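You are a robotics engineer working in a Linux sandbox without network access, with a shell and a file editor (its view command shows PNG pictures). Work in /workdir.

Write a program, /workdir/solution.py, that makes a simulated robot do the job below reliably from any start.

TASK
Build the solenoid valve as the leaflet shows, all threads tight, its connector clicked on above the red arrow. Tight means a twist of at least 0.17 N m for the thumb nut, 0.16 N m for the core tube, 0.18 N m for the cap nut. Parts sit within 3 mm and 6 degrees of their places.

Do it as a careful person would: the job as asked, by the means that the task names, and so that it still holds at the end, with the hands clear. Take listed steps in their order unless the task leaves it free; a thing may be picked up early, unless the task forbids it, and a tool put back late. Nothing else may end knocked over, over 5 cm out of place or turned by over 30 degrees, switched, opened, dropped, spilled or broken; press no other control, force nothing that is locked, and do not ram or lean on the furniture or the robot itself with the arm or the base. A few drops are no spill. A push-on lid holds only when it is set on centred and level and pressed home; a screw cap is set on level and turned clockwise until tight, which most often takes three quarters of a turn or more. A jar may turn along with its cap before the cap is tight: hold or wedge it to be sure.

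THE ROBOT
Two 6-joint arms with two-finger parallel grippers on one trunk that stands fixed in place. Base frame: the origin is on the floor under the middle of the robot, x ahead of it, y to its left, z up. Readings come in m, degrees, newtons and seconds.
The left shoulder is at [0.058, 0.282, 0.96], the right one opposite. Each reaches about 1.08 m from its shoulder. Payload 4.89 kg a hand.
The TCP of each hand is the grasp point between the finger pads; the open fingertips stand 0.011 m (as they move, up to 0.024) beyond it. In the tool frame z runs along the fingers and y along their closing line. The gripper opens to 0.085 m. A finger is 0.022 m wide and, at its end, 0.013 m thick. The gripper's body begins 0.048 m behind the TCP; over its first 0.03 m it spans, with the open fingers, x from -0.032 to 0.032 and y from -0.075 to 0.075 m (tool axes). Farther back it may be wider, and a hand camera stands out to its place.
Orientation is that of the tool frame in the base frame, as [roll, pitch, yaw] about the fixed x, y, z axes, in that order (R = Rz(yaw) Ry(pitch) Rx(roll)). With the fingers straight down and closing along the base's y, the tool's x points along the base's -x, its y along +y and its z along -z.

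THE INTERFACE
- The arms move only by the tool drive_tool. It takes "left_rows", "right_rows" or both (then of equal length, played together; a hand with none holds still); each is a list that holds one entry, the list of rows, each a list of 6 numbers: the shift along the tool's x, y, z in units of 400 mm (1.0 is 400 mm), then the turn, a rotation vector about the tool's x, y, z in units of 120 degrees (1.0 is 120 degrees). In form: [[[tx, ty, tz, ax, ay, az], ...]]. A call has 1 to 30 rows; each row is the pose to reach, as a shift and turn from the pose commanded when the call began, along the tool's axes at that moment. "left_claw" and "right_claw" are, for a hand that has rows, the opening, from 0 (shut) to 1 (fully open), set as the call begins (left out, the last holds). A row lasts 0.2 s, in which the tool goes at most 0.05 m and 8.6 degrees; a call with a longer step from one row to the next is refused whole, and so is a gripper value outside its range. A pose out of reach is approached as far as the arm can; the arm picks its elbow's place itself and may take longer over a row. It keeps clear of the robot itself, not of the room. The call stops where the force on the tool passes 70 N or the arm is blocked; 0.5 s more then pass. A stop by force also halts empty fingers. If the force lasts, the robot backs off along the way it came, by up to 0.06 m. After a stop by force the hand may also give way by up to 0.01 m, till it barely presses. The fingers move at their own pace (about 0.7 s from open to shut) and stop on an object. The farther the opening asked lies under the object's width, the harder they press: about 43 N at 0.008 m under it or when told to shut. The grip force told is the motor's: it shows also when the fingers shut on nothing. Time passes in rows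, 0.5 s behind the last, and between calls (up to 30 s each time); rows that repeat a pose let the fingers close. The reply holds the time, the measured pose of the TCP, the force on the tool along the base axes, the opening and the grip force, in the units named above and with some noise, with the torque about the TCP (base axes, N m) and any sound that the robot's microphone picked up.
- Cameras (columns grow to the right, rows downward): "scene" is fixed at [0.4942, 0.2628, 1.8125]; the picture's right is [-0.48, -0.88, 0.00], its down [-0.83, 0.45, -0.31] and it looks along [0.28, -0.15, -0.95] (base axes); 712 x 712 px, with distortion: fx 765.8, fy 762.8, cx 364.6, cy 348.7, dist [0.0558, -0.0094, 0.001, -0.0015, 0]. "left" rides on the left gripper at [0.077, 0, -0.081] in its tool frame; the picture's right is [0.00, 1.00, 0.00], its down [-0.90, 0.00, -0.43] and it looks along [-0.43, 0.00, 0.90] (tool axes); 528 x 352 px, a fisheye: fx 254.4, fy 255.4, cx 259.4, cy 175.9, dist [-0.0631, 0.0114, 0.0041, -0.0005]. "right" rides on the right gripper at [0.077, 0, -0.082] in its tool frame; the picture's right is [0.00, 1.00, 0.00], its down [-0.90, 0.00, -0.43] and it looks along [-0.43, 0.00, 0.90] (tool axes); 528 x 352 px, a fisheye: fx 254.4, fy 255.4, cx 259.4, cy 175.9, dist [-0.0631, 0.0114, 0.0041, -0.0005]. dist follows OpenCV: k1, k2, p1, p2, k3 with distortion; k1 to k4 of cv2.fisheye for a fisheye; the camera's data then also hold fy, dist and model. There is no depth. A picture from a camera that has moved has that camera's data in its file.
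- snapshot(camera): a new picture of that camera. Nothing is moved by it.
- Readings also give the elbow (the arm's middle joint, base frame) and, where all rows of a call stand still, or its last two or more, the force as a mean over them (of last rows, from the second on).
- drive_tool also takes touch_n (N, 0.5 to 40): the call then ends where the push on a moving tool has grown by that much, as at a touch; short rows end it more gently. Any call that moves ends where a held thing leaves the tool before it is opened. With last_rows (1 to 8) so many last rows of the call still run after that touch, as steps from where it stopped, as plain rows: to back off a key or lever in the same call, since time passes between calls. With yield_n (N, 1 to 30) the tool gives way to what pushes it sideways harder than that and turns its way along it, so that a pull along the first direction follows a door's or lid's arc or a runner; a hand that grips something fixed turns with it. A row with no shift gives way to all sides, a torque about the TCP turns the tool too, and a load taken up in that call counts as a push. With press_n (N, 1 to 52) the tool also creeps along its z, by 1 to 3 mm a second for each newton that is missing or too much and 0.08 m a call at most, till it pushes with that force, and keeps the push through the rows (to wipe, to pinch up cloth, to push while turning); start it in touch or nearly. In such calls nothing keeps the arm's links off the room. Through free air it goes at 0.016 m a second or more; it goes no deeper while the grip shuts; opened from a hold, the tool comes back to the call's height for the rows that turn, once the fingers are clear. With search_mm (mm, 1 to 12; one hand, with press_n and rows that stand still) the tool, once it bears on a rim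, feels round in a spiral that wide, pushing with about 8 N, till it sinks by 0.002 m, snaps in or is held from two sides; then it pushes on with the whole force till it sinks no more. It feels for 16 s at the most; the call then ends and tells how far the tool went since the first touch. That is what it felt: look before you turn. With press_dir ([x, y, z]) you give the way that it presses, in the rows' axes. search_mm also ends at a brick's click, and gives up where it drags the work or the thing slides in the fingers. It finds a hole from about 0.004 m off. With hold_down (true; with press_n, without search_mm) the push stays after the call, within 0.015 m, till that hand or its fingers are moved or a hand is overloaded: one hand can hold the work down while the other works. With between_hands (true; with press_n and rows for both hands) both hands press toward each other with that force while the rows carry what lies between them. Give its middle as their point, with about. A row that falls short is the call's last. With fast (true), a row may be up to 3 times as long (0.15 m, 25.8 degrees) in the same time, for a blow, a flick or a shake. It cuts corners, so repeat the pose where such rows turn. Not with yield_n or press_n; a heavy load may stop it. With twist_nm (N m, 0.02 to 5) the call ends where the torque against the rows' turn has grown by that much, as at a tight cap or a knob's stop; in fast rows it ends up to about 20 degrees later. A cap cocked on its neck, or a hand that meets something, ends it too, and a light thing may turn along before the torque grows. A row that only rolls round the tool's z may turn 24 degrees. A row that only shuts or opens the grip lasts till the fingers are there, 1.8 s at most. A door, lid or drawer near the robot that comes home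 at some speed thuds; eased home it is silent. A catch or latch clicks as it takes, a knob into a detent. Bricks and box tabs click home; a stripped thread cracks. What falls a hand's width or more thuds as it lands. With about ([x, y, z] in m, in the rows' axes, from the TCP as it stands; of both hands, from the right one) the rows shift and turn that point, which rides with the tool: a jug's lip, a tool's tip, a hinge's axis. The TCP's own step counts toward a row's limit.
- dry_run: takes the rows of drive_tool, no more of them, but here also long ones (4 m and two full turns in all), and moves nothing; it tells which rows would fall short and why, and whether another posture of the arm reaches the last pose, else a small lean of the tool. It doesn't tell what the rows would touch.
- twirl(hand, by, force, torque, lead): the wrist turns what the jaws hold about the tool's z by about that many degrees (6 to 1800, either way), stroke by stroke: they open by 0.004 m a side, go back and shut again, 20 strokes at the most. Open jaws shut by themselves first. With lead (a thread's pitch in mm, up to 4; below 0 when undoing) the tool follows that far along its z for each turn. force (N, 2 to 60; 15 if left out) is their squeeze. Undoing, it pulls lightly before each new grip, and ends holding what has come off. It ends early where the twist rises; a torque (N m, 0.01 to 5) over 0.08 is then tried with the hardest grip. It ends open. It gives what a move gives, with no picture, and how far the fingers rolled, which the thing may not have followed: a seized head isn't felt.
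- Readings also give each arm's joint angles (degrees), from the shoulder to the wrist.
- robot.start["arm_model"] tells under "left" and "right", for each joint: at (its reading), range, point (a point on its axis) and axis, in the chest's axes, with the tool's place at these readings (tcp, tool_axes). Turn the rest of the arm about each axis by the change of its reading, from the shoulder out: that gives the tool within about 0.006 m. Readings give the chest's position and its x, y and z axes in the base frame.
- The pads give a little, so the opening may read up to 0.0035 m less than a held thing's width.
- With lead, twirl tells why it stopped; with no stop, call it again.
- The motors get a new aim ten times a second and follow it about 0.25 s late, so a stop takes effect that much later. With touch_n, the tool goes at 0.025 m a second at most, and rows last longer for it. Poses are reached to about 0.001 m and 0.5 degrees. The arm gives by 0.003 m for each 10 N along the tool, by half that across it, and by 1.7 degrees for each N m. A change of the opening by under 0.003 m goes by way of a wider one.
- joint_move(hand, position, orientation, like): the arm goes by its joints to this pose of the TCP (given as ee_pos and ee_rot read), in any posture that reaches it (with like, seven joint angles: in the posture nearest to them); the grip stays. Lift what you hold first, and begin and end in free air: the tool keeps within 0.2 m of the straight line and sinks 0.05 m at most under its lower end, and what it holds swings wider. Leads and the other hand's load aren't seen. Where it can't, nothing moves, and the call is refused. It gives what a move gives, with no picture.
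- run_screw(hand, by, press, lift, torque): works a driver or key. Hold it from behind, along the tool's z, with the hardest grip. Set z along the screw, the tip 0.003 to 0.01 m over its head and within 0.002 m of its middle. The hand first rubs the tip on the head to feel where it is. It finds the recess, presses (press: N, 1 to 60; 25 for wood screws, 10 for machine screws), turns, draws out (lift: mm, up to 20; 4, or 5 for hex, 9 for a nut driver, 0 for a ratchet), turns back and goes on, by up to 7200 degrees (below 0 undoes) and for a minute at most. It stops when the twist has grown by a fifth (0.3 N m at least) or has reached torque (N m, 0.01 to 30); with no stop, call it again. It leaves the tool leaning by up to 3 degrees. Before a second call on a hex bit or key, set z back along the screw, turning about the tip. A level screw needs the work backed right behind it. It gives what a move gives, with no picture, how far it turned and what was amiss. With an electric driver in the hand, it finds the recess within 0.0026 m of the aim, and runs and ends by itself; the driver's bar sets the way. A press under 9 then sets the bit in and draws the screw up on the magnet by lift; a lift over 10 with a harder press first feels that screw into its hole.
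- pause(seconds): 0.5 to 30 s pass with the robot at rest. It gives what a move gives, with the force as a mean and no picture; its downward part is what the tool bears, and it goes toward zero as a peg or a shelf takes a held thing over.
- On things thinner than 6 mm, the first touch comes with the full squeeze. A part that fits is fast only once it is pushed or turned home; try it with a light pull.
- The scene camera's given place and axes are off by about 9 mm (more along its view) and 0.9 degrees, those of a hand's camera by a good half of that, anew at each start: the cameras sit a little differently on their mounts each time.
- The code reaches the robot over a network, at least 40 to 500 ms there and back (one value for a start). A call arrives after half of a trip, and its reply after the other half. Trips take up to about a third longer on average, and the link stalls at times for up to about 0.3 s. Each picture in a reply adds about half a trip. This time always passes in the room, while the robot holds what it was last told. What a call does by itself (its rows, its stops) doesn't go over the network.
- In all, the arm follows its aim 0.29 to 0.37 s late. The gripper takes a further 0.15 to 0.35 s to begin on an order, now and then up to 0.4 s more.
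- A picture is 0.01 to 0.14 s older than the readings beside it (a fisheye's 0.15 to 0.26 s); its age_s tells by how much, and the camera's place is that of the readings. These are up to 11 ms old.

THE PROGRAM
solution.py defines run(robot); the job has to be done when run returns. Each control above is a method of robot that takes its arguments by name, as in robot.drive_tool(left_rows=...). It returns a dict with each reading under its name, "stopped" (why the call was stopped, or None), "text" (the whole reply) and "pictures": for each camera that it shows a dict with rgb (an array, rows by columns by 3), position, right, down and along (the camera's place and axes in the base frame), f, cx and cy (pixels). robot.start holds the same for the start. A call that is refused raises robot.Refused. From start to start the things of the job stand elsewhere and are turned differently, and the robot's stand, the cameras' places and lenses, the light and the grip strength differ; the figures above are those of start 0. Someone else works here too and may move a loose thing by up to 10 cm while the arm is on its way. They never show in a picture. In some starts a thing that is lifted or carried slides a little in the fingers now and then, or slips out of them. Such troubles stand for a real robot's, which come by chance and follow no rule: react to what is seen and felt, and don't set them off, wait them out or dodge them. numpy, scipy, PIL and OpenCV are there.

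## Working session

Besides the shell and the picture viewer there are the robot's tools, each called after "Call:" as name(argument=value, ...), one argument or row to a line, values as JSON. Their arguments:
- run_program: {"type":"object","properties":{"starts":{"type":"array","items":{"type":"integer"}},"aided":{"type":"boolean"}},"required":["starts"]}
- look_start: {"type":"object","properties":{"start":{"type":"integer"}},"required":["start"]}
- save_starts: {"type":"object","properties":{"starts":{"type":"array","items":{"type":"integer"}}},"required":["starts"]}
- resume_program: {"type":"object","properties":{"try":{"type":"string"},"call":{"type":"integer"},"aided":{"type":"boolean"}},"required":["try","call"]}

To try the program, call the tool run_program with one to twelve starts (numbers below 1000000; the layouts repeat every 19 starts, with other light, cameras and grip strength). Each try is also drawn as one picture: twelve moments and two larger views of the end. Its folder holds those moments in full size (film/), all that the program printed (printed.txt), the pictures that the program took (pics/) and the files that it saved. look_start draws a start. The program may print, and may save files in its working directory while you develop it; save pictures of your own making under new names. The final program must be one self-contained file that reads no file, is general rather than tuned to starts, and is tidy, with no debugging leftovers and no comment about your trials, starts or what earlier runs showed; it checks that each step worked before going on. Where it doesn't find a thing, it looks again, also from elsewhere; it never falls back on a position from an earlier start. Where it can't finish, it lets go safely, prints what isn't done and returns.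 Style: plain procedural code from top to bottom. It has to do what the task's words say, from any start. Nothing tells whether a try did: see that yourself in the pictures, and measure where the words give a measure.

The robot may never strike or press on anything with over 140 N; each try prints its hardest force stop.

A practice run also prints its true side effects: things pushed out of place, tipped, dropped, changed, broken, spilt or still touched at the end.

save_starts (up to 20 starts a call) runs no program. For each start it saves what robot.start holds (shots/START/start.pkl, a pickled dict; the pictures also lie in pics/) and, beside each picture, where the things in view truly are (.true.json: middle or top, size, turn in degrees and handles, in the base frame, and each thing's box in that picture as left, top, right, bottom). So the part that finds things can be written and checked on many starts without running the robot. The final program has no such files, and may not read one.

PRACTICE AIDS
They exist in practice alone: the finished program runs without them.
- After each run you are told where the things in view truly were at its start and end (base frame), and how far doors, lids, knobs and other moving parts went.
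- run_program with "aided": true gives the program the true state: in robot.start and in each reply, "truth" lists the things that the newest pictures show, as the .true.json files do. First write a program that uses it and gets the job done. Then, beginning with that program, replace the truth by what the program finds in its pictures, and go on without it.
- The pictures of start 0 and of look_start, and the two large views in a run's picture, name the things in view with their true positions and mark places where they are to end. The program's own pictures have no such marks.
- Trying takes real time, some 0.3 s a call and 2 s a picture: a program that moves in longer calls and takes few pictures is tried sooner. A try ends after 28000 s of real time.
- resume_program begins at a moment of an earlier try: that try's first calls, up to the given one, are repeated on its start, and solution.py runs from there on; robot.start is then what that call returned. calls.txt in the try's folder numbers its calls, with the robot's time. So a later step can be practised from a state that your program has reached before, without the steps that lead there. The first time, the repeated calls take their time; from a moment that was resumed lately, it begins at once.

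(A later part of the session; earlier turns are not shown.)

View /workdir/tmp/m0.png

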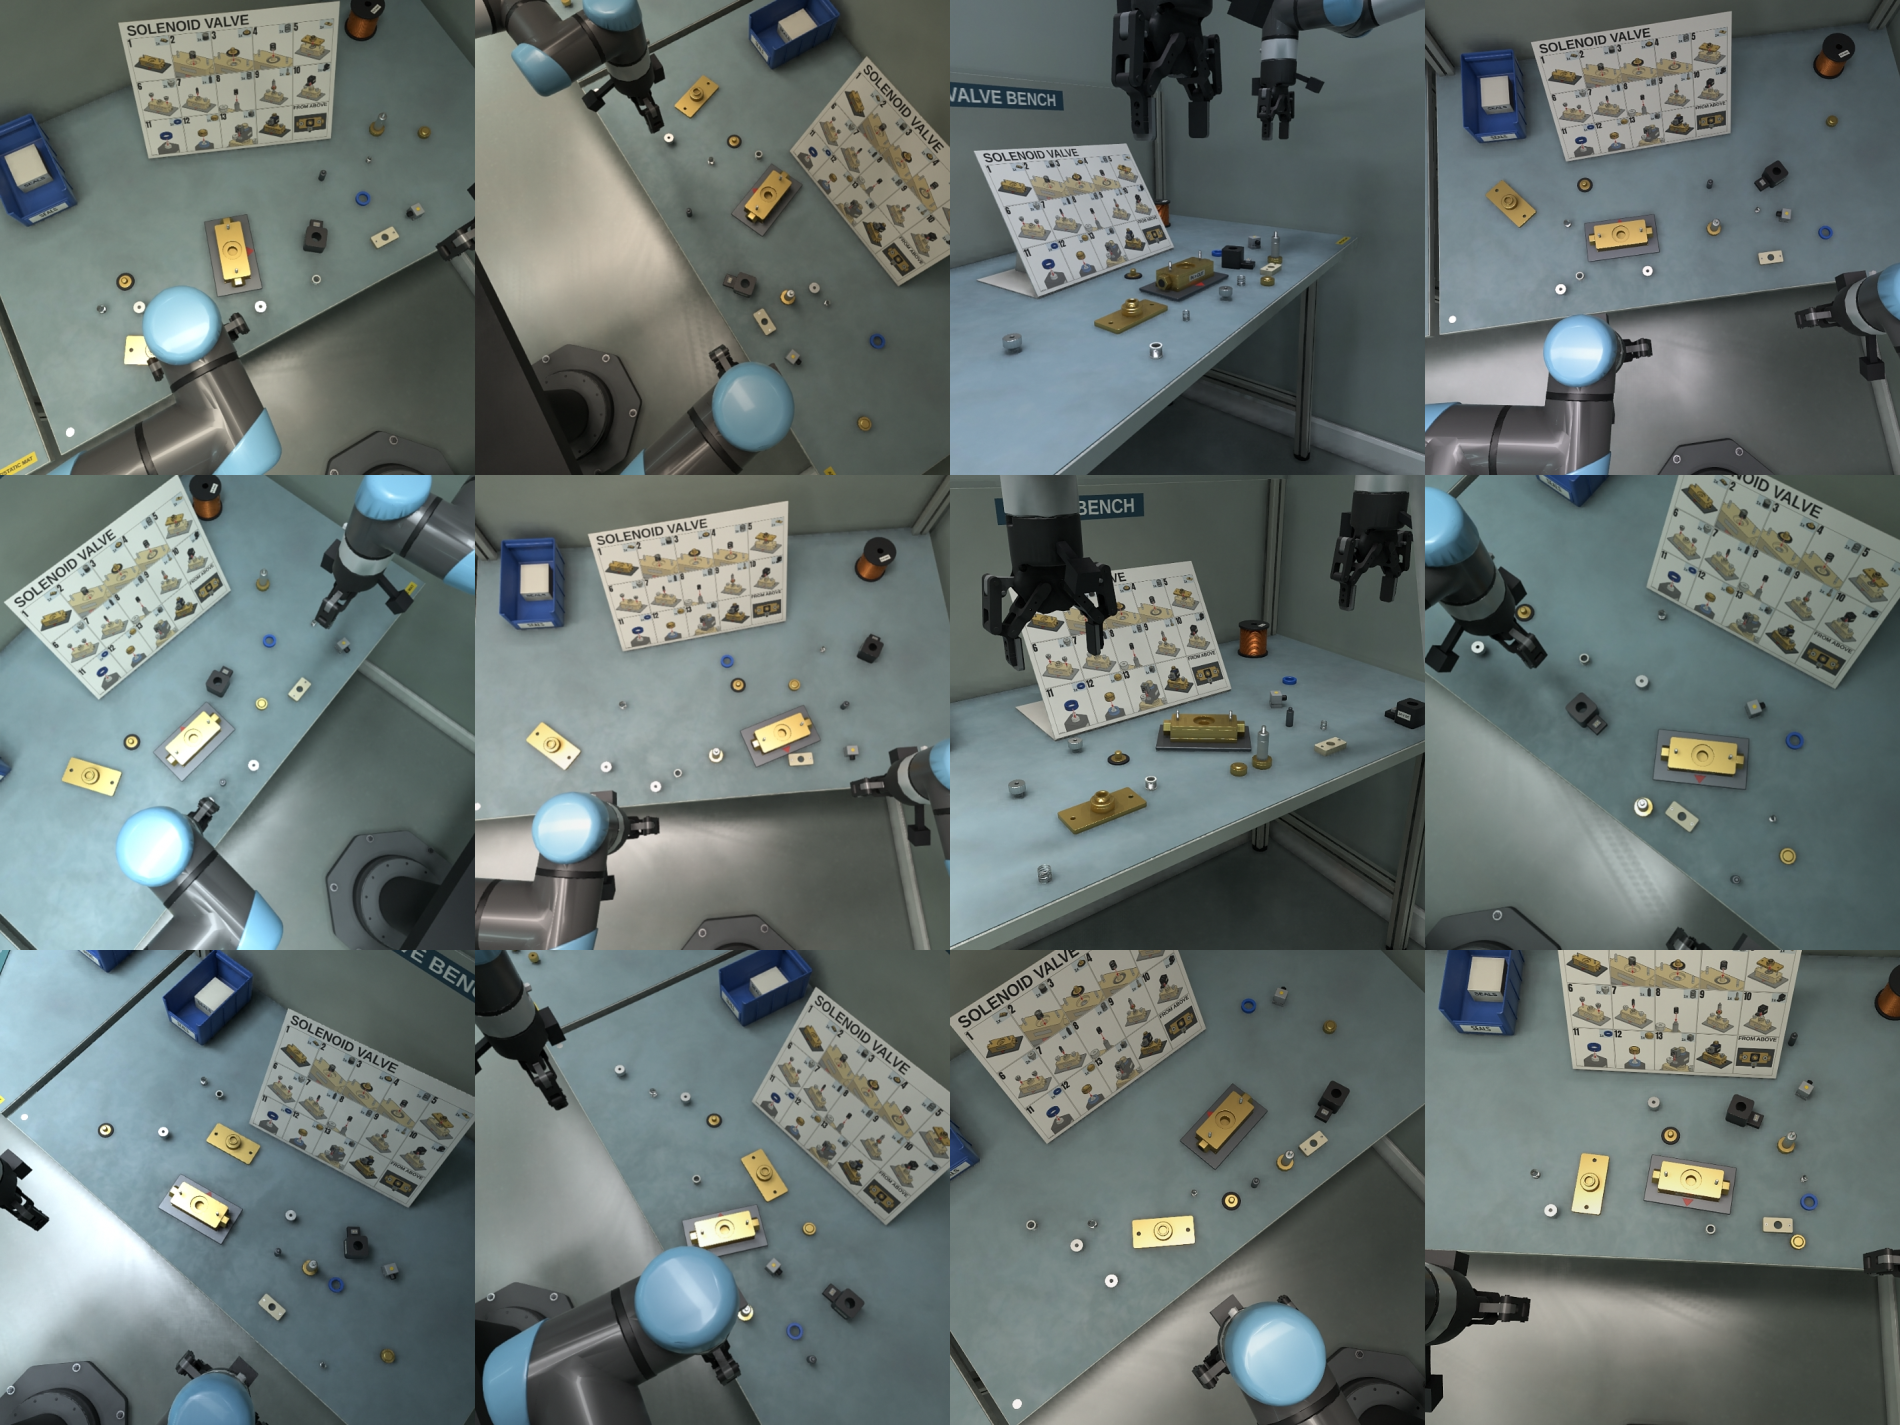

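View /workdir/tmp/m1.png

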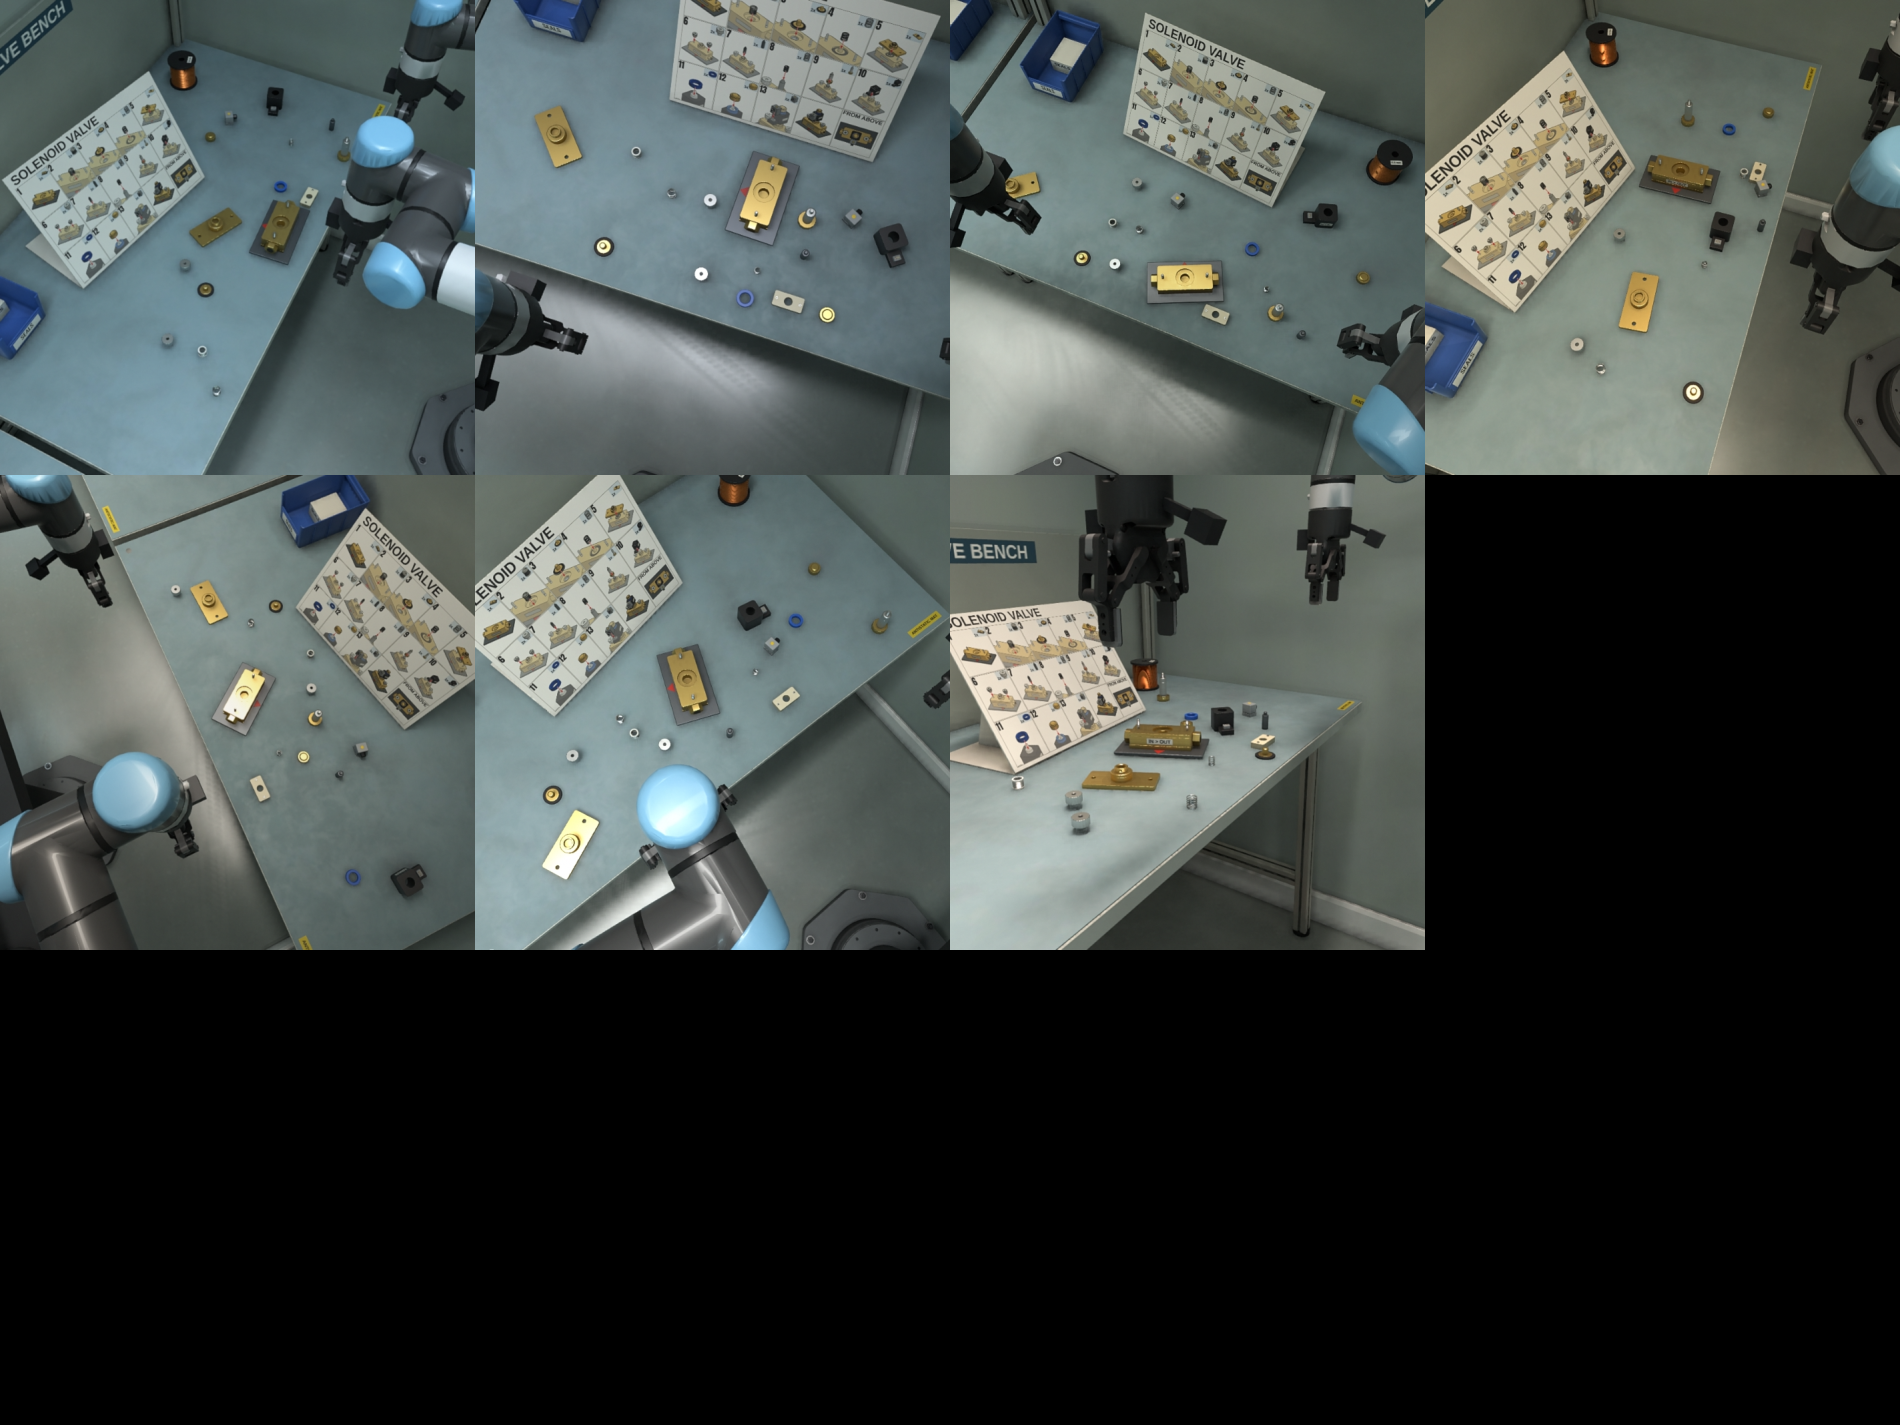

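View /workdir/tmp/leaf.png

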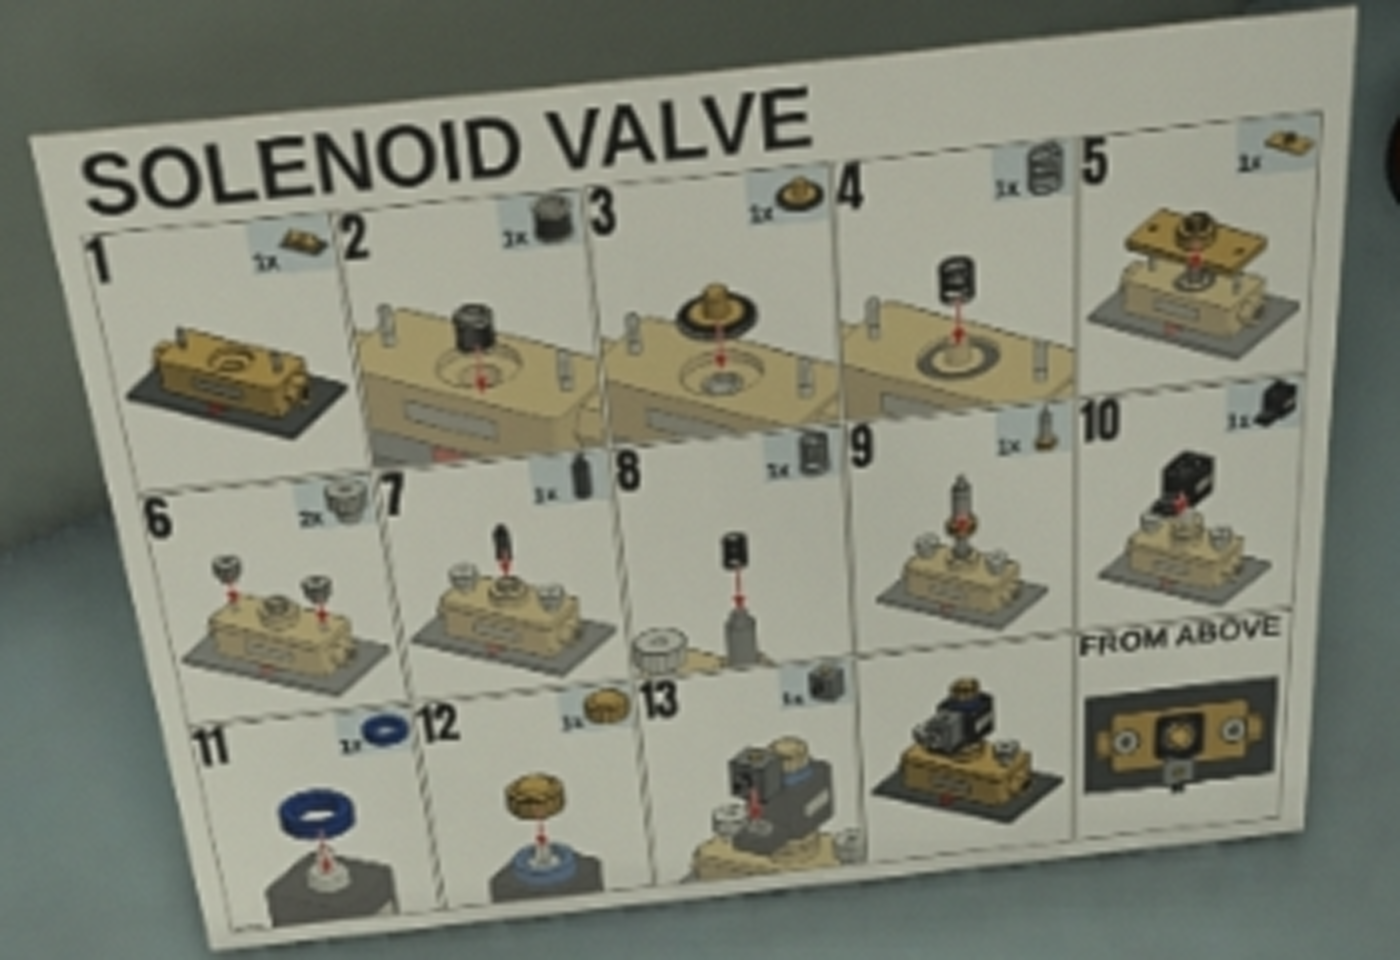

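```bash
cd /workdir; python3 -c "
import json,pickle,numpy as np
from collections import defaultdict
D=defaultdict(list)
for i in range(19):
    t=json.load(open(f'shots/{i}/pics/000_scene.true.json'))['things']
    s=pickle.load(open(f'shots/{i}/start.pkl','rb'))
    P=np.array([x['centre'][:2] for x in t])
    d=np.linalg.norm(P[:,None]-P[None],axis=2)+np.eye(len(P))
    a,b=np.unravel_index(d.argmin(),d.shape)
    print(i,'L',s['left_ee_pos'],s['left_ee_rot'],'R',s['right_ee_pos'],'ch',s['chest position'],'body',t[0]['centre'],t[0]['yaw'],'min d %.3f'%d.min(),t[a]['name'],t[b]['name'], s['pictures']['left']['f'])
    for x in t: D[x['name']].append(x['centre']+x['size']+[x['tilt']]+x['foot_top_z'])
for k,v in D.items():
    v=np.array(v); print(k,v.min(0),v.max(0))
"

```

```text
0 L [0.5935, 0.2772, 1.0136] [180.0, 0.0, -180.0] R [0.5432, -0.1376, 1.0971] ch [-0.0, -0.0001, 0.9601] body [0.775, 0.136, 0.77] -17.0 min d 0.068 diaphragm thumb nut 254.4
1 L [0.6425, 0.3447, 1.0103] [-180.0, 0.0, -180.0] R [0.5212, -0.2058, 1.0984] ch [0.0001, -0.0001, 0.9599] body [0.825, 0.127, 0.77] -159.0 min d 0.044 small spring thumb nut 254.4
2 L [0.5433, 0.2452, 1.0511] [-180.0, 0.0, -180.0] R [0.6859, -0.3422, 1.0311] ch [-0.0001, 0.0001, 0.96] body [0.766, -0.104, 0.77] -94.0 min d 0.054 large spring cap nut 254.4
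3 L [0.5224, 0.2031, 1.0481] [-180.0, 0.0, -180.0] R [0.5332, -0.1725, 1.0668] ch [0.0001, -0.0002, 0.96] body [0.8, 0.173, 0.77] 91.0 min d 0.052 strainer thumb nut 254.4
4 L [0.6171, 0.2364, 1.0198] [180.0, 0.0, -180.0] R [0.6639, -0.2405, 1.0553] ch [0.0, -0.0002, 0.96] body [0.767, 0.079, 0.77] 85.0 min d 0.053 plunger thumb nut 254.4
5 L [0.5196, 0.2104, 1.0249] [180.0, 0.0, -180.0] R [0.5538, -0.2625, 0.9959] ch [-0.0002, 0.0001, 0.96] body [0.716, -0.13, 0.77] -72.0 min d 0.058 strainer thumb nut 254.4
6 L [0.6484, 0.2292, 1.0205] [180.0, 0.0, 180.0] R [0.5973, -0.2486, 1.0274] ch [0.0, 0.0001, 0.9601] body [0.817, -0.11, 0.77] 52.0 min d 0.049 core tube cap nut 254.4
7 L [0.6782, 0.1676, 1.0156] [180.0, 0.0, 180.0] R [0.5093, -0.3258, 1.0115] ch [0.0001, 0.0, 0.96] body [0.761, -0.136, 0.77] -59.0 min d 0.068 small spring cap nut 254.4
8 L [0.5379, 0.1576, 1.0256] [180.0, 0.0, -180.0] R [0.5412, -0.2931, 1.062] ch [-0.0, -0.0, 0.9601] body [0.766, -0.006, 0.77] 100.0 min d 0.056 strainer large spring 254.4
9 L [0.5491, 0.1127, 1.0956] [180.0, 0.0, 180.0] R [0.5697, -0.3338, 1.0967] ch [0.0002, 0.0001, 0.96] body [0.712, -0.164, 0.77] 162.0 min d 0.059 plunger coil ring 254.4
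10 L [0.5231, 0.2018, 1.0341] [-180.0, 0.0, -180.0] R [0.5597, -0.2415, 1.0871] ch [0.0001, 0.0, 0.96] body [0.847, -0.052, 0.77] 101.0 min d 0.050 large spring thumb nut 254.4
11 L [0.5208, 0.2077, 1.0969] [180.0, 0.0, -180.0] R [0.6002, -0.3427, 1.0159] ch [0.0, -0.0001, 0.9602] body [0.78, -0.051, 0.77] -97.0 min d 0.047 small spring coil ring 254.4
12 L [0.5116, 0.229, 1.0637] [180.0, 0.0, 180.0] R [0.5388, -0.155, 1.0309] ch [-0.0, -0.0001, 0.9601] body [0.727, 0.005, 0.77] 95.0 min d 0.075 diaphragm thumb nut 254.4
13 L [0.5245, 0.198, 1.0545] [-180.0, 0.0, 180.0] R [0.6585, -0.3653, 1.0435] ch [-0.0001, 0.0001, 0.9599] body [0.883, -0.017, 0.77] 179.0 min d 0.056 small spring coil ring 254.4
14 L [0.6053, 0.1537, 1.0479] [180.0, 0.0, -180.0] R [0.6029, -0.477, 1.0828] ch [-0.0001, 0.0002, 0.9601] body [0.7, -0.13, 0.77] 114.0 min d 0.057 small spring core tube 254.4
15 L [0.5731, 0.2242, 1.0117] [-180.0, 0.0, -180.0] R [0.5369, -0.1609, 0.9942] ch [-0.0001, 0.0002, 0.9602] body [0.87, -0.094, 0.77] -176.0 min d 0.061 large spring thumb nut 254.4
16 L [0.5146, 0.2221, 0.9994] [180.0, 0.0, 180.0] R [0.4923, -0.268, 1.0845] ch [0.0, 0.0001, 0.96] body [0.716, -0.051, 0.77] 38.0 min d 0.059 small spring cap nut 254.4
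17 L [0.5841, 0.2088, 1.0236] [-180.0, 0.0, 180.0] R [0.5123, -0.2273, 1.0698] ch [0.0001, 0.0001, 0.96] body [0.863, 0.025, 0.77] 159.0 min d 0.046 strainer large spring 254.4
18 L [0.5908, 0.3248, 1.0238] [180.0, 0.0, 180.0] R [0.5761, -0.2001, 1.0255] ch [-0.0, 0.0, 0.96] body [0.811, 0.001, 0.77] -156.0 min d 0.070 coil ring cap nut 254.4
valve body [ 0.7   -0.164  0.77   0.17   0.096  0.06   0.     0.74   0.8  ] [0.883 0.173 0.77  0.17  0.096 0.06  0.    0.74  0.8  ]
strainer [ 0.636 -0.156  0.748  0.018  0.018  0.017  0.     0.74   0.757] [1.01  0.373 0.748 0.018 0.018 0.017 0.    0.74  0.757]
diaphragm [ 0.625 -0.087  0.748  0.038  0.038  0.017  0.     0.74   0.757] [0.946 0.383 0.748 0.038 0.038 0.017 0.    0.74  0.757]
large spring [ 0.623 -0.162  0.748  0.017  0.017  0.017  0.     0.74   0.757] [1.014 0.427 0.748 0.017 0.017 0.017 0.    0.74  0.757]
valve bonnet [ 0.671 -0.094  0.755  0.12   0.056  0.03   0.     0.74   0.77 ] [0.936 0.466 0.755 0.12  0.056 0.03  0.    0.74  0.77 ]
plunger [ 0.625 -0.468  0.759  0.014  0.014  0.039  0.     0.74   0.779] [1.099 0.194 0.759 0.014 0.014 0.039 0.    0.74  0.779]
small spring [ 0.623 -0.423  0.747  0.012  0.012  0.015  0.     0.74   0.755] [0.928 0.101 0.747 0.012 0.012 0.015 0.    0.74  0.755]
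valve coil [ 0.652 -0.583  0.761  0.044  0.071  0.042  0.     0.74   0.782] [0.964 0.078 0.761 0.044 0.071 0.042 0.    0.74  0.782]
coil ring [ 0.687 -0.531  0.744  0.032  0.032  0.009  0.     0.74   0.749] [ 1.034 -0.02   0.744  0.032  0.032  0.009  0.     0.74   0.749]
thumb nut [ 0.617 -0.174  0.751  0.025  0.025  0.022  0.     0.74   0.762] [0.943 0.392 0.751 0.025 0.025 0.022 0.    0.74  0.762]
core tube [ 0.627 -0.398  0.777  0.034  0.034  0.074  0.     0.74   0.814] [1.026 0.028 0.777 0.034 0.034 0.074 0.    0.74  0.814]
cap nut [ 0.629 -0.512  0.747  0.028  0.028  0.015  0.     0.74   0.755] [ 1.037 -0.083  0.747  0.028  0.028  0.015  0.     0.74   0.755]
connector [ 0.637 -0.432  0.755  0.026  0.033  0.03   0.     0.74   0.77 ] [ 1.007 -0.039  0.755  0.026  0.033  0.03   0.     0.74   0.77 ]
```

Call:
look_start(
  start=6,
)

```text
t: 0.0
left_ee_pos: [0.6484, 0.2292, 1.0205]
left_ee_rot: [180.0, 0.0, 180.0]
left_contact_force: [0.5, -0.1, -0.2]
left_wrist_torque: [0.0, 0.0, 0.0]
left_finger_gap: 0.0853
left_finger_force: 0.1
left_joint angles: [5.4, 17.2, 0.0, 88.1, 105.3, 90.0, 5.4]
left_elbow: [0.183, 0.4008, 1.366]
right_ee_pos: [0.5973, -0.2486, 1.0274]
right_ee_rot: [180.0, 0.0, 180.0]
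right_contact_force: [-0.6, -0.2, -0.6]
right_wrist_torque: [0.02, -0.02, 0.0]
right_finger_gap: 0.0853
right_finger_force: 0.0
right_joint angles: [3.9, 9.7, 0.0, 96.6, 106.2, 90.0, 3.9]
right_elbow: [0.1333, -0.4064, 1.3795]
chest position: [0.0, 0.0001, 0.9601]
chest axes: [[1.0, 0.0, 0.0], [0.0, 1.0, 0.0], [0.0, 0.0, 1.0]]
pictures: runs/002_start6/pics/000_scene.png, runs/002_start6/pics/000_right.png, runs/002_start6/pics/000_left.png
```

View /workdir/runs/002_start6/pics/000_scene.png

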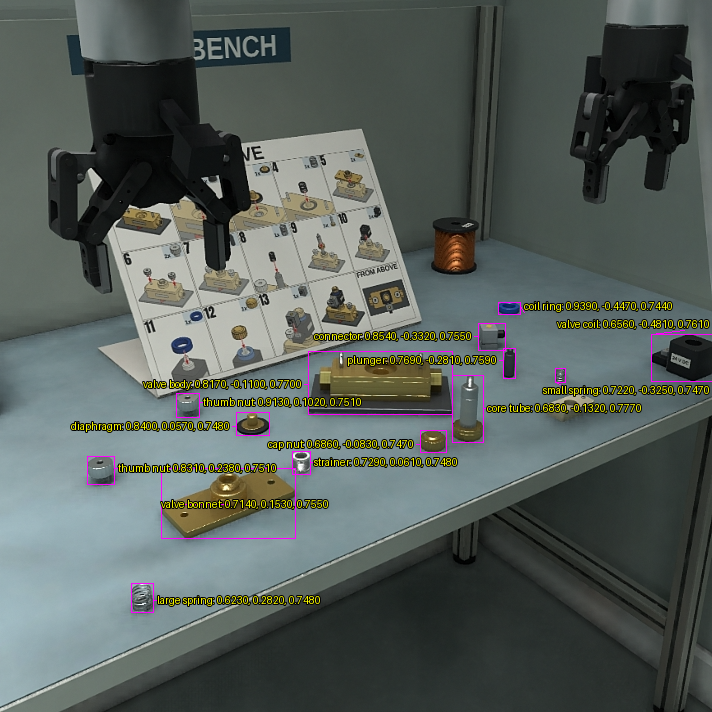

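```bash
cd /workdir; mkdir -p dev; cat > dev/base.py <<'EOF'
import math, time, pickle
import numpy as np
import cv2
from scipy.spatial.transform import Rotation as Rot

def rot_of(rpy):
    return Rot.from_euler('xyz', rpy, degrees=True).as_matrix()

def down(yaw=0.0, lean=0.0):
    """Fingers down; yaw about the vertical; lean about the closing line."""
    return (Rot.from_euler('z', yaw, degrees=True) * Rot.from_euler('y', 180 + lean, degrees=True)).as_matrix()

class Rig:
    def __init__(s, robot):
        s.r = robot; s.last = robot.start
    def pose(s, h):
        return np.array(s.last[h + '_ee_pos']), rot_of(s.last[h + '_ee_rot'])
    def rows(s, h, p, R, step=0.045, turn=8.0, hold=0):
        p0, R0 = s.pose(h)
        d = R0.T @ (np.asarray(p) - p0)
        w = Rot.from_matrix(R0.T @ R).as_rotvec(degrees=True)
        n = max(1, math.ceil(np.linalg.norm(d) / step), math.ceil(np.linalg.norm(w) / turn))
        rows = [list(d * k / n / 0.4) + list(w * k / n / 120) for k in range(1, n + 1)]
        return [[float(v) for v in r] for r in rows + [rows[-1]] * hold]
    def go(s, h, p, R, claw=None, step=0.045, hold=0, **kw):
        while True:
            rows = s.rows(h, p, R, step=step, hold=hold)
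            a = {h + '_rows': [rows[:30]]}
            if claw is not None: a[h + '_claw'] = claw
            s.last = s.r.drive_tool(**a, **kw)
            if len(rows) <= 30 or s.last['stopped']: return s.last
    def snap(s, cam):
        s.last = s.r.snapshot(camera=cam)
        return s.last['pictures'][cam]
EOF
cat > dev/ex1.py <<'EOF'
def run(robot):
    g = Rig(robot)
    T = {}
    print(robot.start.keys())
    print(type(robot.start['truth']))
    tr = robot.start['truth']
    print(tr)
    t0 = time.time()
    r = g.go('left', [0.6, 0.45, 1.05], down())
    print(r['text'], r.keys(), r['pictures'].keys(), time.time() - t0)
    t0 = time.time()
    r = robot.snapshot(camera='right')
    print(r['text'], r.keys(), r['pictures'].keys(), time.time() - t0)
    r = robot.pause(seconds=0.5)
    print(r['text'], r.keys(), r['pictures'].keys(), time.time() - t0)
    print([a for a in dir(robot) if not a.startswith('_')])
    for p, lean in (([0.88, 0.0, 0.93], -25), ([0.92, 0.08, 0.95], -25), ([0.92, -0.08, 0.95], -25), ([0.90, 0.08, 0.86], -25), ([0.90, -0.08, 0.86], -25)):
        r = g.go('right', p, down(0, lean), hold=1)
        print(r['text'])
        g.snap('right')
EOF
cat dev/base.py dev/ex1.py > solution.py
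python3 -c "
import pickle,numpy as np,cv2
s=pickle.load(open('shots/0/start.pkl','rb'));c=s['pictures']['scene']
K=np.array([[c['f'],0,c['cx']],[0,c['fy'],c['cy']],[0,0,1]])
for u in [(222,237),(496,207)]:
    x=cv2.undistortPoints(np.array([[u]],float),K,c['dist']).ravel()
    d=c['right']*x[0]+c['down']*x[1]+c['along']
    print(c['position']+d*(0.74-c['position'][2])/d[2])
import sys; sys.path.insert(0,'dev')
from base import *
print(down(0,-25).round(2))
"
```

```text
[1.07165754 0.19863437 0.74      ]
[ 0.91349897 -0.20069699  0.74      ]
[[-0.91  0.    0.42]
 [ 0.    1.    0.  ]
 [-0.42  0.   -0.91]]
```

Call:
run_program(
  starts=[0],
  aided=true,
)

```text
start 0: the program crashed; ended at 6 s after 5 calls; force stops 0; side effects: none; picture: runs/003_start0/film.png
truly, at the start (base frame, m): valve body middle [0.775, 0.136, 0.77], turned -17.0 degrees; strainer middle [0.643, 0.008, 0.748], turned -50.0 degrees; diaphragm middle [0.829, 0.361, 0.748], turned -73.0 degrees; large spring middle [0.797, 0.426, 0.748], turned -179.0 degrees; valve bonnet middle [0.671, 0.365, 0.755], turned 61.0 degrees; plunger middle [0.841, -0.124, 0.759], turned -3.0 degrees; small spring middle [0.829, -0.241, 0.747], turned 36.0 degrees; valve coil middle [0.729, -0.04, 0.761], turned 53.0 degrees; coil ring middle [0.755, -0.179, 0.744], turned 22.0 degrees; thumb nut middle [0.761, 0.356, 0.751], turned 53.0 degrees; thumb nut middle [0.647, 0.139, 0.751], turned -143.0 degrees; core tube middle [0.888, -0.299, 0.777], turned 84.0 degrees; cap nut middle [0.828, -0.39, 0.747], turned 43.0 degrees; connector middle [0.673, -0.254, 0.755], turned 178.0 degrees
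truly, at the end (base frame, m): valve body middle [0.775, 0.136, 0.77], turned -17.0 degrees; strainer middle [0.643, 0.008, 0.748], turned -50.0 degrees; diaphragm middle [0.829, 0.361, 0.748], turned -73.0 degrees; large spring middle [0.797, 0.426, 0.748], turned -179.0 degrees; valve bonnet middle [0.671, 0.365, 0.755], turned 61.0 degrees; plunger middle [0.841, -0.124, 0.759], turned -3.0 degrees; small spring middle [0.829, -0.241, 0.747], turned 36.0 degrees; valve coil middle [0.729, -0.04, 0.761], turned 53.0 degrees; coil ring middle [0.755, -0.179, 0.744], turned 22.0 degrees; thumb nut middle [0.761, 0.356, 0.751], turned 53.0 degrees; thumb nut middle [0.647, 0.139, 0.751], turned -143.0 degrees; core tube middle [0.888, -0.299, 0.777], turned 84.0 degrees; cap nut middle [0.828, -0.39, 0.747], turned 43.0 degrees; connector middle [0.673, -0.254, 0.755], turned 178.0 degrees; leaflet middle [1.081, -0.032, 0.873], turned -111.0 degrees
.0
left_joint angles: [-17.5, 5.5, 0.0, 98.0, 103.5, 90.0, -17.5]
left_elbow: [0.1009, 0.4255, 1.3821]
right_ee_pos: [0.5433, -0.1375, 1.0971]
right_ee_rot: [179.9, 0.1, 180.0]
right_contact_force: [-0.2, -0.2, -0.5]
right_mean force: [0.01, 0.05, 0.12]
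right_wrist_torque: [-0.03, -0.02, 0.0]
right_finger_gap: 0.0853
right_finger_force: 0.1
right_joint angles: [16.4, 7.2, 0.0, 89.0, 96.3, 89.9, 16.5]
right_elbow: [0.1097, -0.3977, 1.3805]
chest position: [-0.0, -0.0001, 0.9601]
chest axes: [[1.0, 0.0, 0.0], [0.0, 1.0, 0.0], [0.0, 0.0, 1.0]] dict_keys(['stopped', 'text', 't', 'left_ee_pos', 'left_ee_rot', 'left_contact_force', 'left_mean force', 'left_wrist_torque', 'left_finger_gap', 'left_finger_force', 'left_joint angles', 'left_elbow', 'right_ee_pos', 'right_ee_rot', 'right_contact_force', 'right_mean force', 'right_wrist_torque', 'right_finger_gap', 'right_finger_force', 'right_joint angles', 'right_elbow', 'chest position', 'chest axes', 'truth', 'pictures']) dict_keys([]) 2.369257926940918
['Refused', 'start']
t: 5.5
left_ee_pos: [0.598, 0.4493, 1.0498]
left_ee_rot: [-180.0, 0.0, 180.0]
left_contact_force: [0.2, 0.7, -0.7]
left_wrist_torque: [-0.02, -0.01, 0.0]
left_finger_gap: 0.0854
left_finger_force: 0.0
left_joint angles: [-17.5, 5.5, 0.0, 98.0, 103.5, 90.0, -17.5]
left_elbow: [0.1009, 0.4255, 1.3821]
right_ee_pos: [0.8807, 0.0007, 0.93]
right_ee_rot: [-179.8, 24.9, 179.9]
right_contact_force: [0.0, -0.3, 0.6]
right_wrist_torque: [-0.04, 0.0, -0.01]
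right_finger_gap: 0.0853
right_finger_force: 0.2
right_joint angles: [21.1, 55.3, 0.0, 48.2, 126.9, 99.0, 19.5]
right_elbow: [0.3829, -0.2866, 1.2015]
right joints allow a turn about the tool's z of: [150.0, -190.0]
chest position: [-0.0, -0.0001, 0.9601]
chest axes: [[1.0, 0.0001, 0.0], [-0.0001, 1.0, 0.0], [0.0, 0.0, 1.0]]
Traceback (most recent call last):
  File "solution.py", line 52, in run
    r = g.go('right', p, down(0, lean), hold=1)
  File "solution.py", line 27, in go
    rows = s.rows(h, p, R, step=step, hold=hold)
  File "solution.py", line 19, in rows
    p0, R0 = s.pose(h)
             ~~~~~~^^^
  File "solution.py", line 17, in pose
    return np.array(s.last[h + '_ee_pos']), rot_of(s.last[h + '_ee_rot'])
                    ~~~~~~^^^^^^^^^^^^^^^
KeyError: 'right_ee_pos'
```

```bash
cd /workdir; ls -R runs/003_start0; cat runs/003_start0/calls.txt; cut -c1-600 runs/003_start0/printed.txt | head -70
```

```text
runs/003_start0:
calls.txt
film
film.png
pics
printed.txt
solution.py

runs/003_start0/film:
00_0s.png
01_0s.png
02_0s.png
03_6s.png
04_6s.png
05_6s.png
06_6s.png
07_6s.png
08_6s.png
09_6s.png
10_6s.png
11_6s.png

runs/003_start0/pics:
000_left.json
000_left.png
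000_right.json
000_right.png
000_scene.json
000_scene.png
002_right.json
002_right.png
006_right.json
006_right.png
1 1.6 s drive_tool
2 1.6 s snapshot
3 2.7 s pause
4 5.5 s drive_tool
5 5.6 s snapshot
dict_keys(['stopped', 'text', 't', 'left_ee_pos', 'left_ee_rot', 'left_contact_force', 'left_wrist_torque', 'left_finger_gap', 'left_finger_force', 'left_joint angles', 'left_elbow', 'right_ee_pos', 'right_ee_rot', 'right_contact_force', 'right_wrist_torque', 'right_finger_gap', 'right_finger_force', 'right_joint angles', 'right_elbow', 'chest position', 'chest axes', 'truth', 'pictures', 'arm_model'])
<class 'list'>
[{'name': 'valve body', 'centre': [0.775, 0.136, 0.77], 'size': [0.17, 0.096, 0.06], 'yaw': -17.0, 'tilt': 0, 'foot_top_z': [0.74, 0.8]}, {'name': 'strainer', 'centre': [0.643, 0.008, 0.748], 'size': [0.018, 0.018, 0.017], 'yaw': -50.0, 'tilt': 0, 'foot_top_z': [0.74, 0.757]}, {'name': 'diaphragm', 'centre': [0.829, 0.361, 0.748], 'size': [0.038, 0.038, 0.017], 'yaw': -73.0, 'tilt': 0, 'foot_top_z': [0.74, 0.757]}, {'name': 'large spring', 'centre': [0.797, 0.426, 0.748], 'size': [0.017, 0.017, 0.017], 'yaw': -179.0, 'tilt': 0, 'foot_top_z': [0.74, 0.757]}, {'name': 'valve bonnet', 'centre': [
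t: 1.6
left_ee_pos: [0.5984, 0.4497, 1.0498]
left_ee_rot: [-179.8, 0.1, -180.0]
left_contact_force: [-0.1, 0.4, -0.5]
left_wrist_torque: [-0.02, 0.0, 0.02]
left_finger_gap: 0.0854
left_finger_force: 0.1
left_joint angles: [-17.6, 5.5, 0.0, 97.9, 103.4, 89.8, -17.6]
left_elbow: [0.1009, 0.4255, 1.3821]
right_ee_pos: [0.5433, -0.1374, 1.0971]
right_ee_rot: [179.9, 0.1, 180.0]
right_contact_force: [0.7, 0.5, 0.2]
right_wrist_torque: [-0.01, 0.0, -0.01]
right_finger_gap: 0.0853
right_finger_force: 0.1
right_joint angles: [16.4, 7.2, 0.0, 89.0, 96.3, 89.9, 16.4]
right_elbow: [0.1097, -0.3977, 1.3805]
left joints allow a turn about the tool's z of: [150.0, -190.0]
chest position: [-0.0, 0.0, 0.9601]
chest axes: [[1.0, 0.0001, 0.0], [-0.0001, 1.0, -0.0001], [0.0, 0.0001, 1.0]] dict_keys(['stopped', 'text', 't', 'left_ee_pos', 'left_ee_rot', 'left_contact_force', 'left_wrist_torque', 'left_finger_gap', 'left_finger_force', 'left_joint angles', 'left_elbow', 'right_ee_pos', 'right_ee_rot', 'right_contact_force', 'right_wrist_torque', 'right_finger_gap', 'right_finger_force', 'right_joint angles', 'right_elbow', "left joints allow a turn about the tool's z of", 'chest position', 'chest axes', 'truth', 'pictures']) dict_keys([]) 1.4079558849334717
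taken dict_keys(['stopped', 'text', 'taken', 'truth', 'pictures']) dict_keys(['right']) 1.6392793655395508
t: 2.7
left_ee_pos: [0.598, 0.4493, 1.0498]
left_ee_rot: [-180.0, 0.0, 180.0]
left_contact_force: [-0.5, -0.4, -0.5]
left_mean force: [-0.09, -0.13, 0.11]
left_wrist_torque: [-0.01, -0.03, 0.0]
left_finger_gap: 0.0854
left_finger_force: 0.0
left_joint angles: [-17.5, 5.5, 0.0, 98.0, 103.5, 90.0, -17.5]
left_elbow: [0.1009, 0.4255, 1.3821]
right_ee_pos: [0.5433, -0.1375, 1.0971]
right_ee_rot: [179.9, 0.1, 180.0]
right_contact_force: [-0.2, -0.2, -0.5]
right_mean force: [0.01, 0.05, 0.12]
right_wrist_torque: [-0.03, -0.02, 0.0]
right_finger_gap: 0.0853
right_finger_force: 0.1
right_joint angles: [16.4, 7.2, 0.0, 89.0, 96.3, 89.9, 16.5]
right_elbow: [0.1097, -0.3977, 1.3805]
chest position: [-0.0, -0.0001, 0.9601]
chest axes: [[1.0, 0.0, 0.0], [0.0, 1.0, 0.0], [0.0, 0.0, 1.0]] dict_keys(['stopped', 'text', 't', 'left_ee_pos', 'left_ee_rot', 'left_contact_force', 'left_mean force', 'left_wrist_torque', 'left_finger_gap', 'left_finger_force', 'left_joint angles', 'left_elbow', 'right_ee_pos', 'right_ee_rot', 'right_contact_force', 'right_mean force', 'right_wrist_torque', 'right_finger_gap', 'right_finger_force', 'right_joint angles', 'right_elbow', 'chest position', 'chest axes', 'truth', 'pictures']) dict_keys([]) 2.369257926940918
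['Refused', 'start']
t: 5.5
left_ee_pos: [0.598, 0.4493, 1.0498]
left_ee_rot: [-180.0, 0.0, 180.0]
left_contact_force: [0.2, 0.7, -0.7]
left_wrist_torque: [-0.02, -0.01, 0.0]
left_finger_gap: 0.0854
left_finger_force: 0.0
left_joint angles: [-17.5, 5.5, 0.0, 98.0, 103.5, 90.0, -17.5]
left_elbow: [0.1009, 0.4255, 1.3821]
right_ee_pos: [0.8807, 0.0007, 0.93]
right_ee_rot: [-179.8, 24.9, 179.9]
right_contact_force: [0.0, -0.3, 0.6]
right_wrist_torque: [-0.04, 0.0, -0.01]
right_finger_gap: 0.0853
right_finger_force: 0.2
right_joint angles: [21.1, 55.3, 0.0, 48.2, 126.9, 99.0, 19.5]
right_elbow: [0.3829, -0.2866, 1.2015]
right joints allow a turn about the tool's z of: [150.0, -190.0]
chest position: [-0.0, -0.0001, 0.9601]
chest axes: [[1.0, 0.0001, 0.0], [-0.0001, 1.0, 0.0], [0.0, 0.0, 1.0]]
Traceback (most recent call last):
```

```bash
cd /workdir; python3 - <<'EOF'
s=open('dev/base.py').read()
s=s.replace("""        s.last = s.r.snapshot(camera=cam)
        return s.last['pictures'][cam]""","""        pic = s.r.snapshot(camera=cam)['pictures'][cam]
        if cam != 'scene':
            pic['tcp'], pic['R'] = s.pose(cam); pic['gap'] = s.last[cam + '_finger_gap']
        pic['cam'] = cam
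        return pic""")
open('dev/base.py','w').write(s)
EOF
cat > dev/ex1.py <<'EOF'
def run(robot):
    g = Rig(robot)
    tr = robot.start['truth']
    out = {}
    g.go('left', [0.5, 0.5, 1.05], down())
    k = 0
    for p, lean in (([0.90, 0.03, 0.95], -25), ([0.98, 0.10, 0.97], -25), ([0.92, -0.08, 0.97], -25), ([0.96, 0.10, 0.86], -25), ([0.92, 0.0, 0.86], -25), ([0.88, -0.10, 0.86], -25)):
        r = g.go('right', p, down(-21, lean), hold=2)
        out['leaf%d' % k] = g.snap('right'); k += 1
    g.go('right', [0.7, -0.1, 0.95], down())
    for h in ('right', 'left'):
        for i, t in enumerate(tr + [dict(name='cream', centre=[0.675, -0.18, 0.745], foot_top_z=[0.74, 0.75])]):
            c = np.array(t['centre']); top = t['foot_top_z'][1]
            if (c[1] > 0.1) != (h == 'left'): continue
            z = max(top + 0.025, 0.80)
            g.go(h, [c[0], c[1], 0.88], down())
            g.go(h, [c[0], c[1], z], down(), hold=2)
            out['%s%d_a' % (t['name'], i)] = g.snap(h)
            if c[0] < 0.86:
                g.go(h, [c[0] + 0.07, c[1], z + 0.01], down(), hold=2)
                out['%s%d_b' % (t['name'], i)] = g.snap(h)
            g.go(h, [c[0], c[1], 0.88], down())
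            g.go(h, [c[0] - 0.01, c[1], 0.86], down(0, -25))
            g.go(h, [c[0] - 0.01, c[1], z + 0.01], down(0, -25), hold=2)
            out['%s%d_c' % (t['name'], i)] = g.snap(h)
            g.go(h, [c[0] - 0.01, c[1], 0.88], down(0, -25))
        g.go(h, [0.5, -0.4 if h == 'right' else 0.4, 1.0], down())
    pickle.dump(out, open('ex1.pkl', 'wb'))
EOF
cat dev/base.py dev/ex1.py > solution.py
python3 -c "
import pickle,numpy as np,cv2
s=pickle.load(open('shots/0/start.pkl','rb'));c=s['pictures']['scene']
K=np.array([[c['f'],0,c['cx']],[0,c['fy'],c['cy']],[0,0,1]])
for u in [(577,356),(545,297)]:
    x=cv2.undistortPoints(np.array([[u]],float),K,c['dist']).ravel()
    d=c['right']*x[0]+c['down']*x[1]+c['along']
    print(c['position']+d*(0.745-c['position'][2])/d[2])
"
```

```text
[ 0.64619077 -0.17319771  0.745     ]
[ 0.74693544 -0.18307717  0.745     ]
```

Call:
run_program(
  starts=[0],
  aided=true,
)

```text
start 0: the program ran to its end; ended at 179 s after 164 calls; force stops 0; side effects: none; picture: runs/004_start0/film.png
truly, at the start (base frame, m): valve body middle [0.775, 0.136, 0.77], turned -17.0 degrees; strainer middle [0.643, 0.008, 0.748], turned -50.0 degrees; diaphragm middle [0.829, 0.361, 0.748], turned -73.0 degrees; large spring middle [0.797, 0.426, 0.748], turned -179.0 degrees; valve bonnet middle [0.671, 0.365, 0.755], turned 61.0 degrees; plunger middle [0.841, -0.124, 0.759], turned -3.0 degrees; small spring middle [0.829, -0.241, 0.747], turned 36.0 degrees; valve coil middle [0.729, -0.04, 0.761], turned 53.0 degrees; coil ring middle [0.755, -0.179, 0.744], turned 22.0 degrees; thumb nut middle [0.761, 0.356, 0.751], turned 53.0 degrees; thumb nut middle [0.647, 0.139, 0.751], turned -143.0 degrees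; core tube middle [0.888, -0.299, 0.777], turned 84.0 degrees; cap nut middle [0.828, -0.39, 0.747], turned 43.0 degrees; connector middle [0.673, -0.254, 0.755], turned 178.0 degrees
truly, at the end (base frame, m): valve body middle [0.775, 0.136, 0.77], turned -17.0 degrees; strainer middle [0.643, 0.008, 0.748], turned -50.0 degrees; diaphragm middle [0.829, 0.361, 0.748], turned -73.0 degrees; large spring middle [0.797, 0.426, 0.748], turned -179.0 degrees; valve bonnet middle [0.671, 0.365, 0.755], turned 61.0 degrees; plunger middle [0.841, -0.124, 0.759], turned -3.0 degrees; small spring middle [0.829, -0.241, 0.747], turned 36.0 degrees; valve coil middle [0.729, -0.04, 0.761], turned 53.0 degrees; coil ring middle [0.755, -0.179, 0.744], turned 22.0 degrees; thumb nut middle [0.761, 0.356, 0.751], turned 53.0 degrees; thumb nut middle [0.647, 0.139, 0.751], turned -143.0 degrees; core tube middle [0.887, -0.299, 0.777], turned 84.0 degrees; cap nut middle [0.828, -0.39, 0.747], turned 43.0 degrees; connector middle [0.673, -0.254, 0.755], turned 178.0 degrees
```

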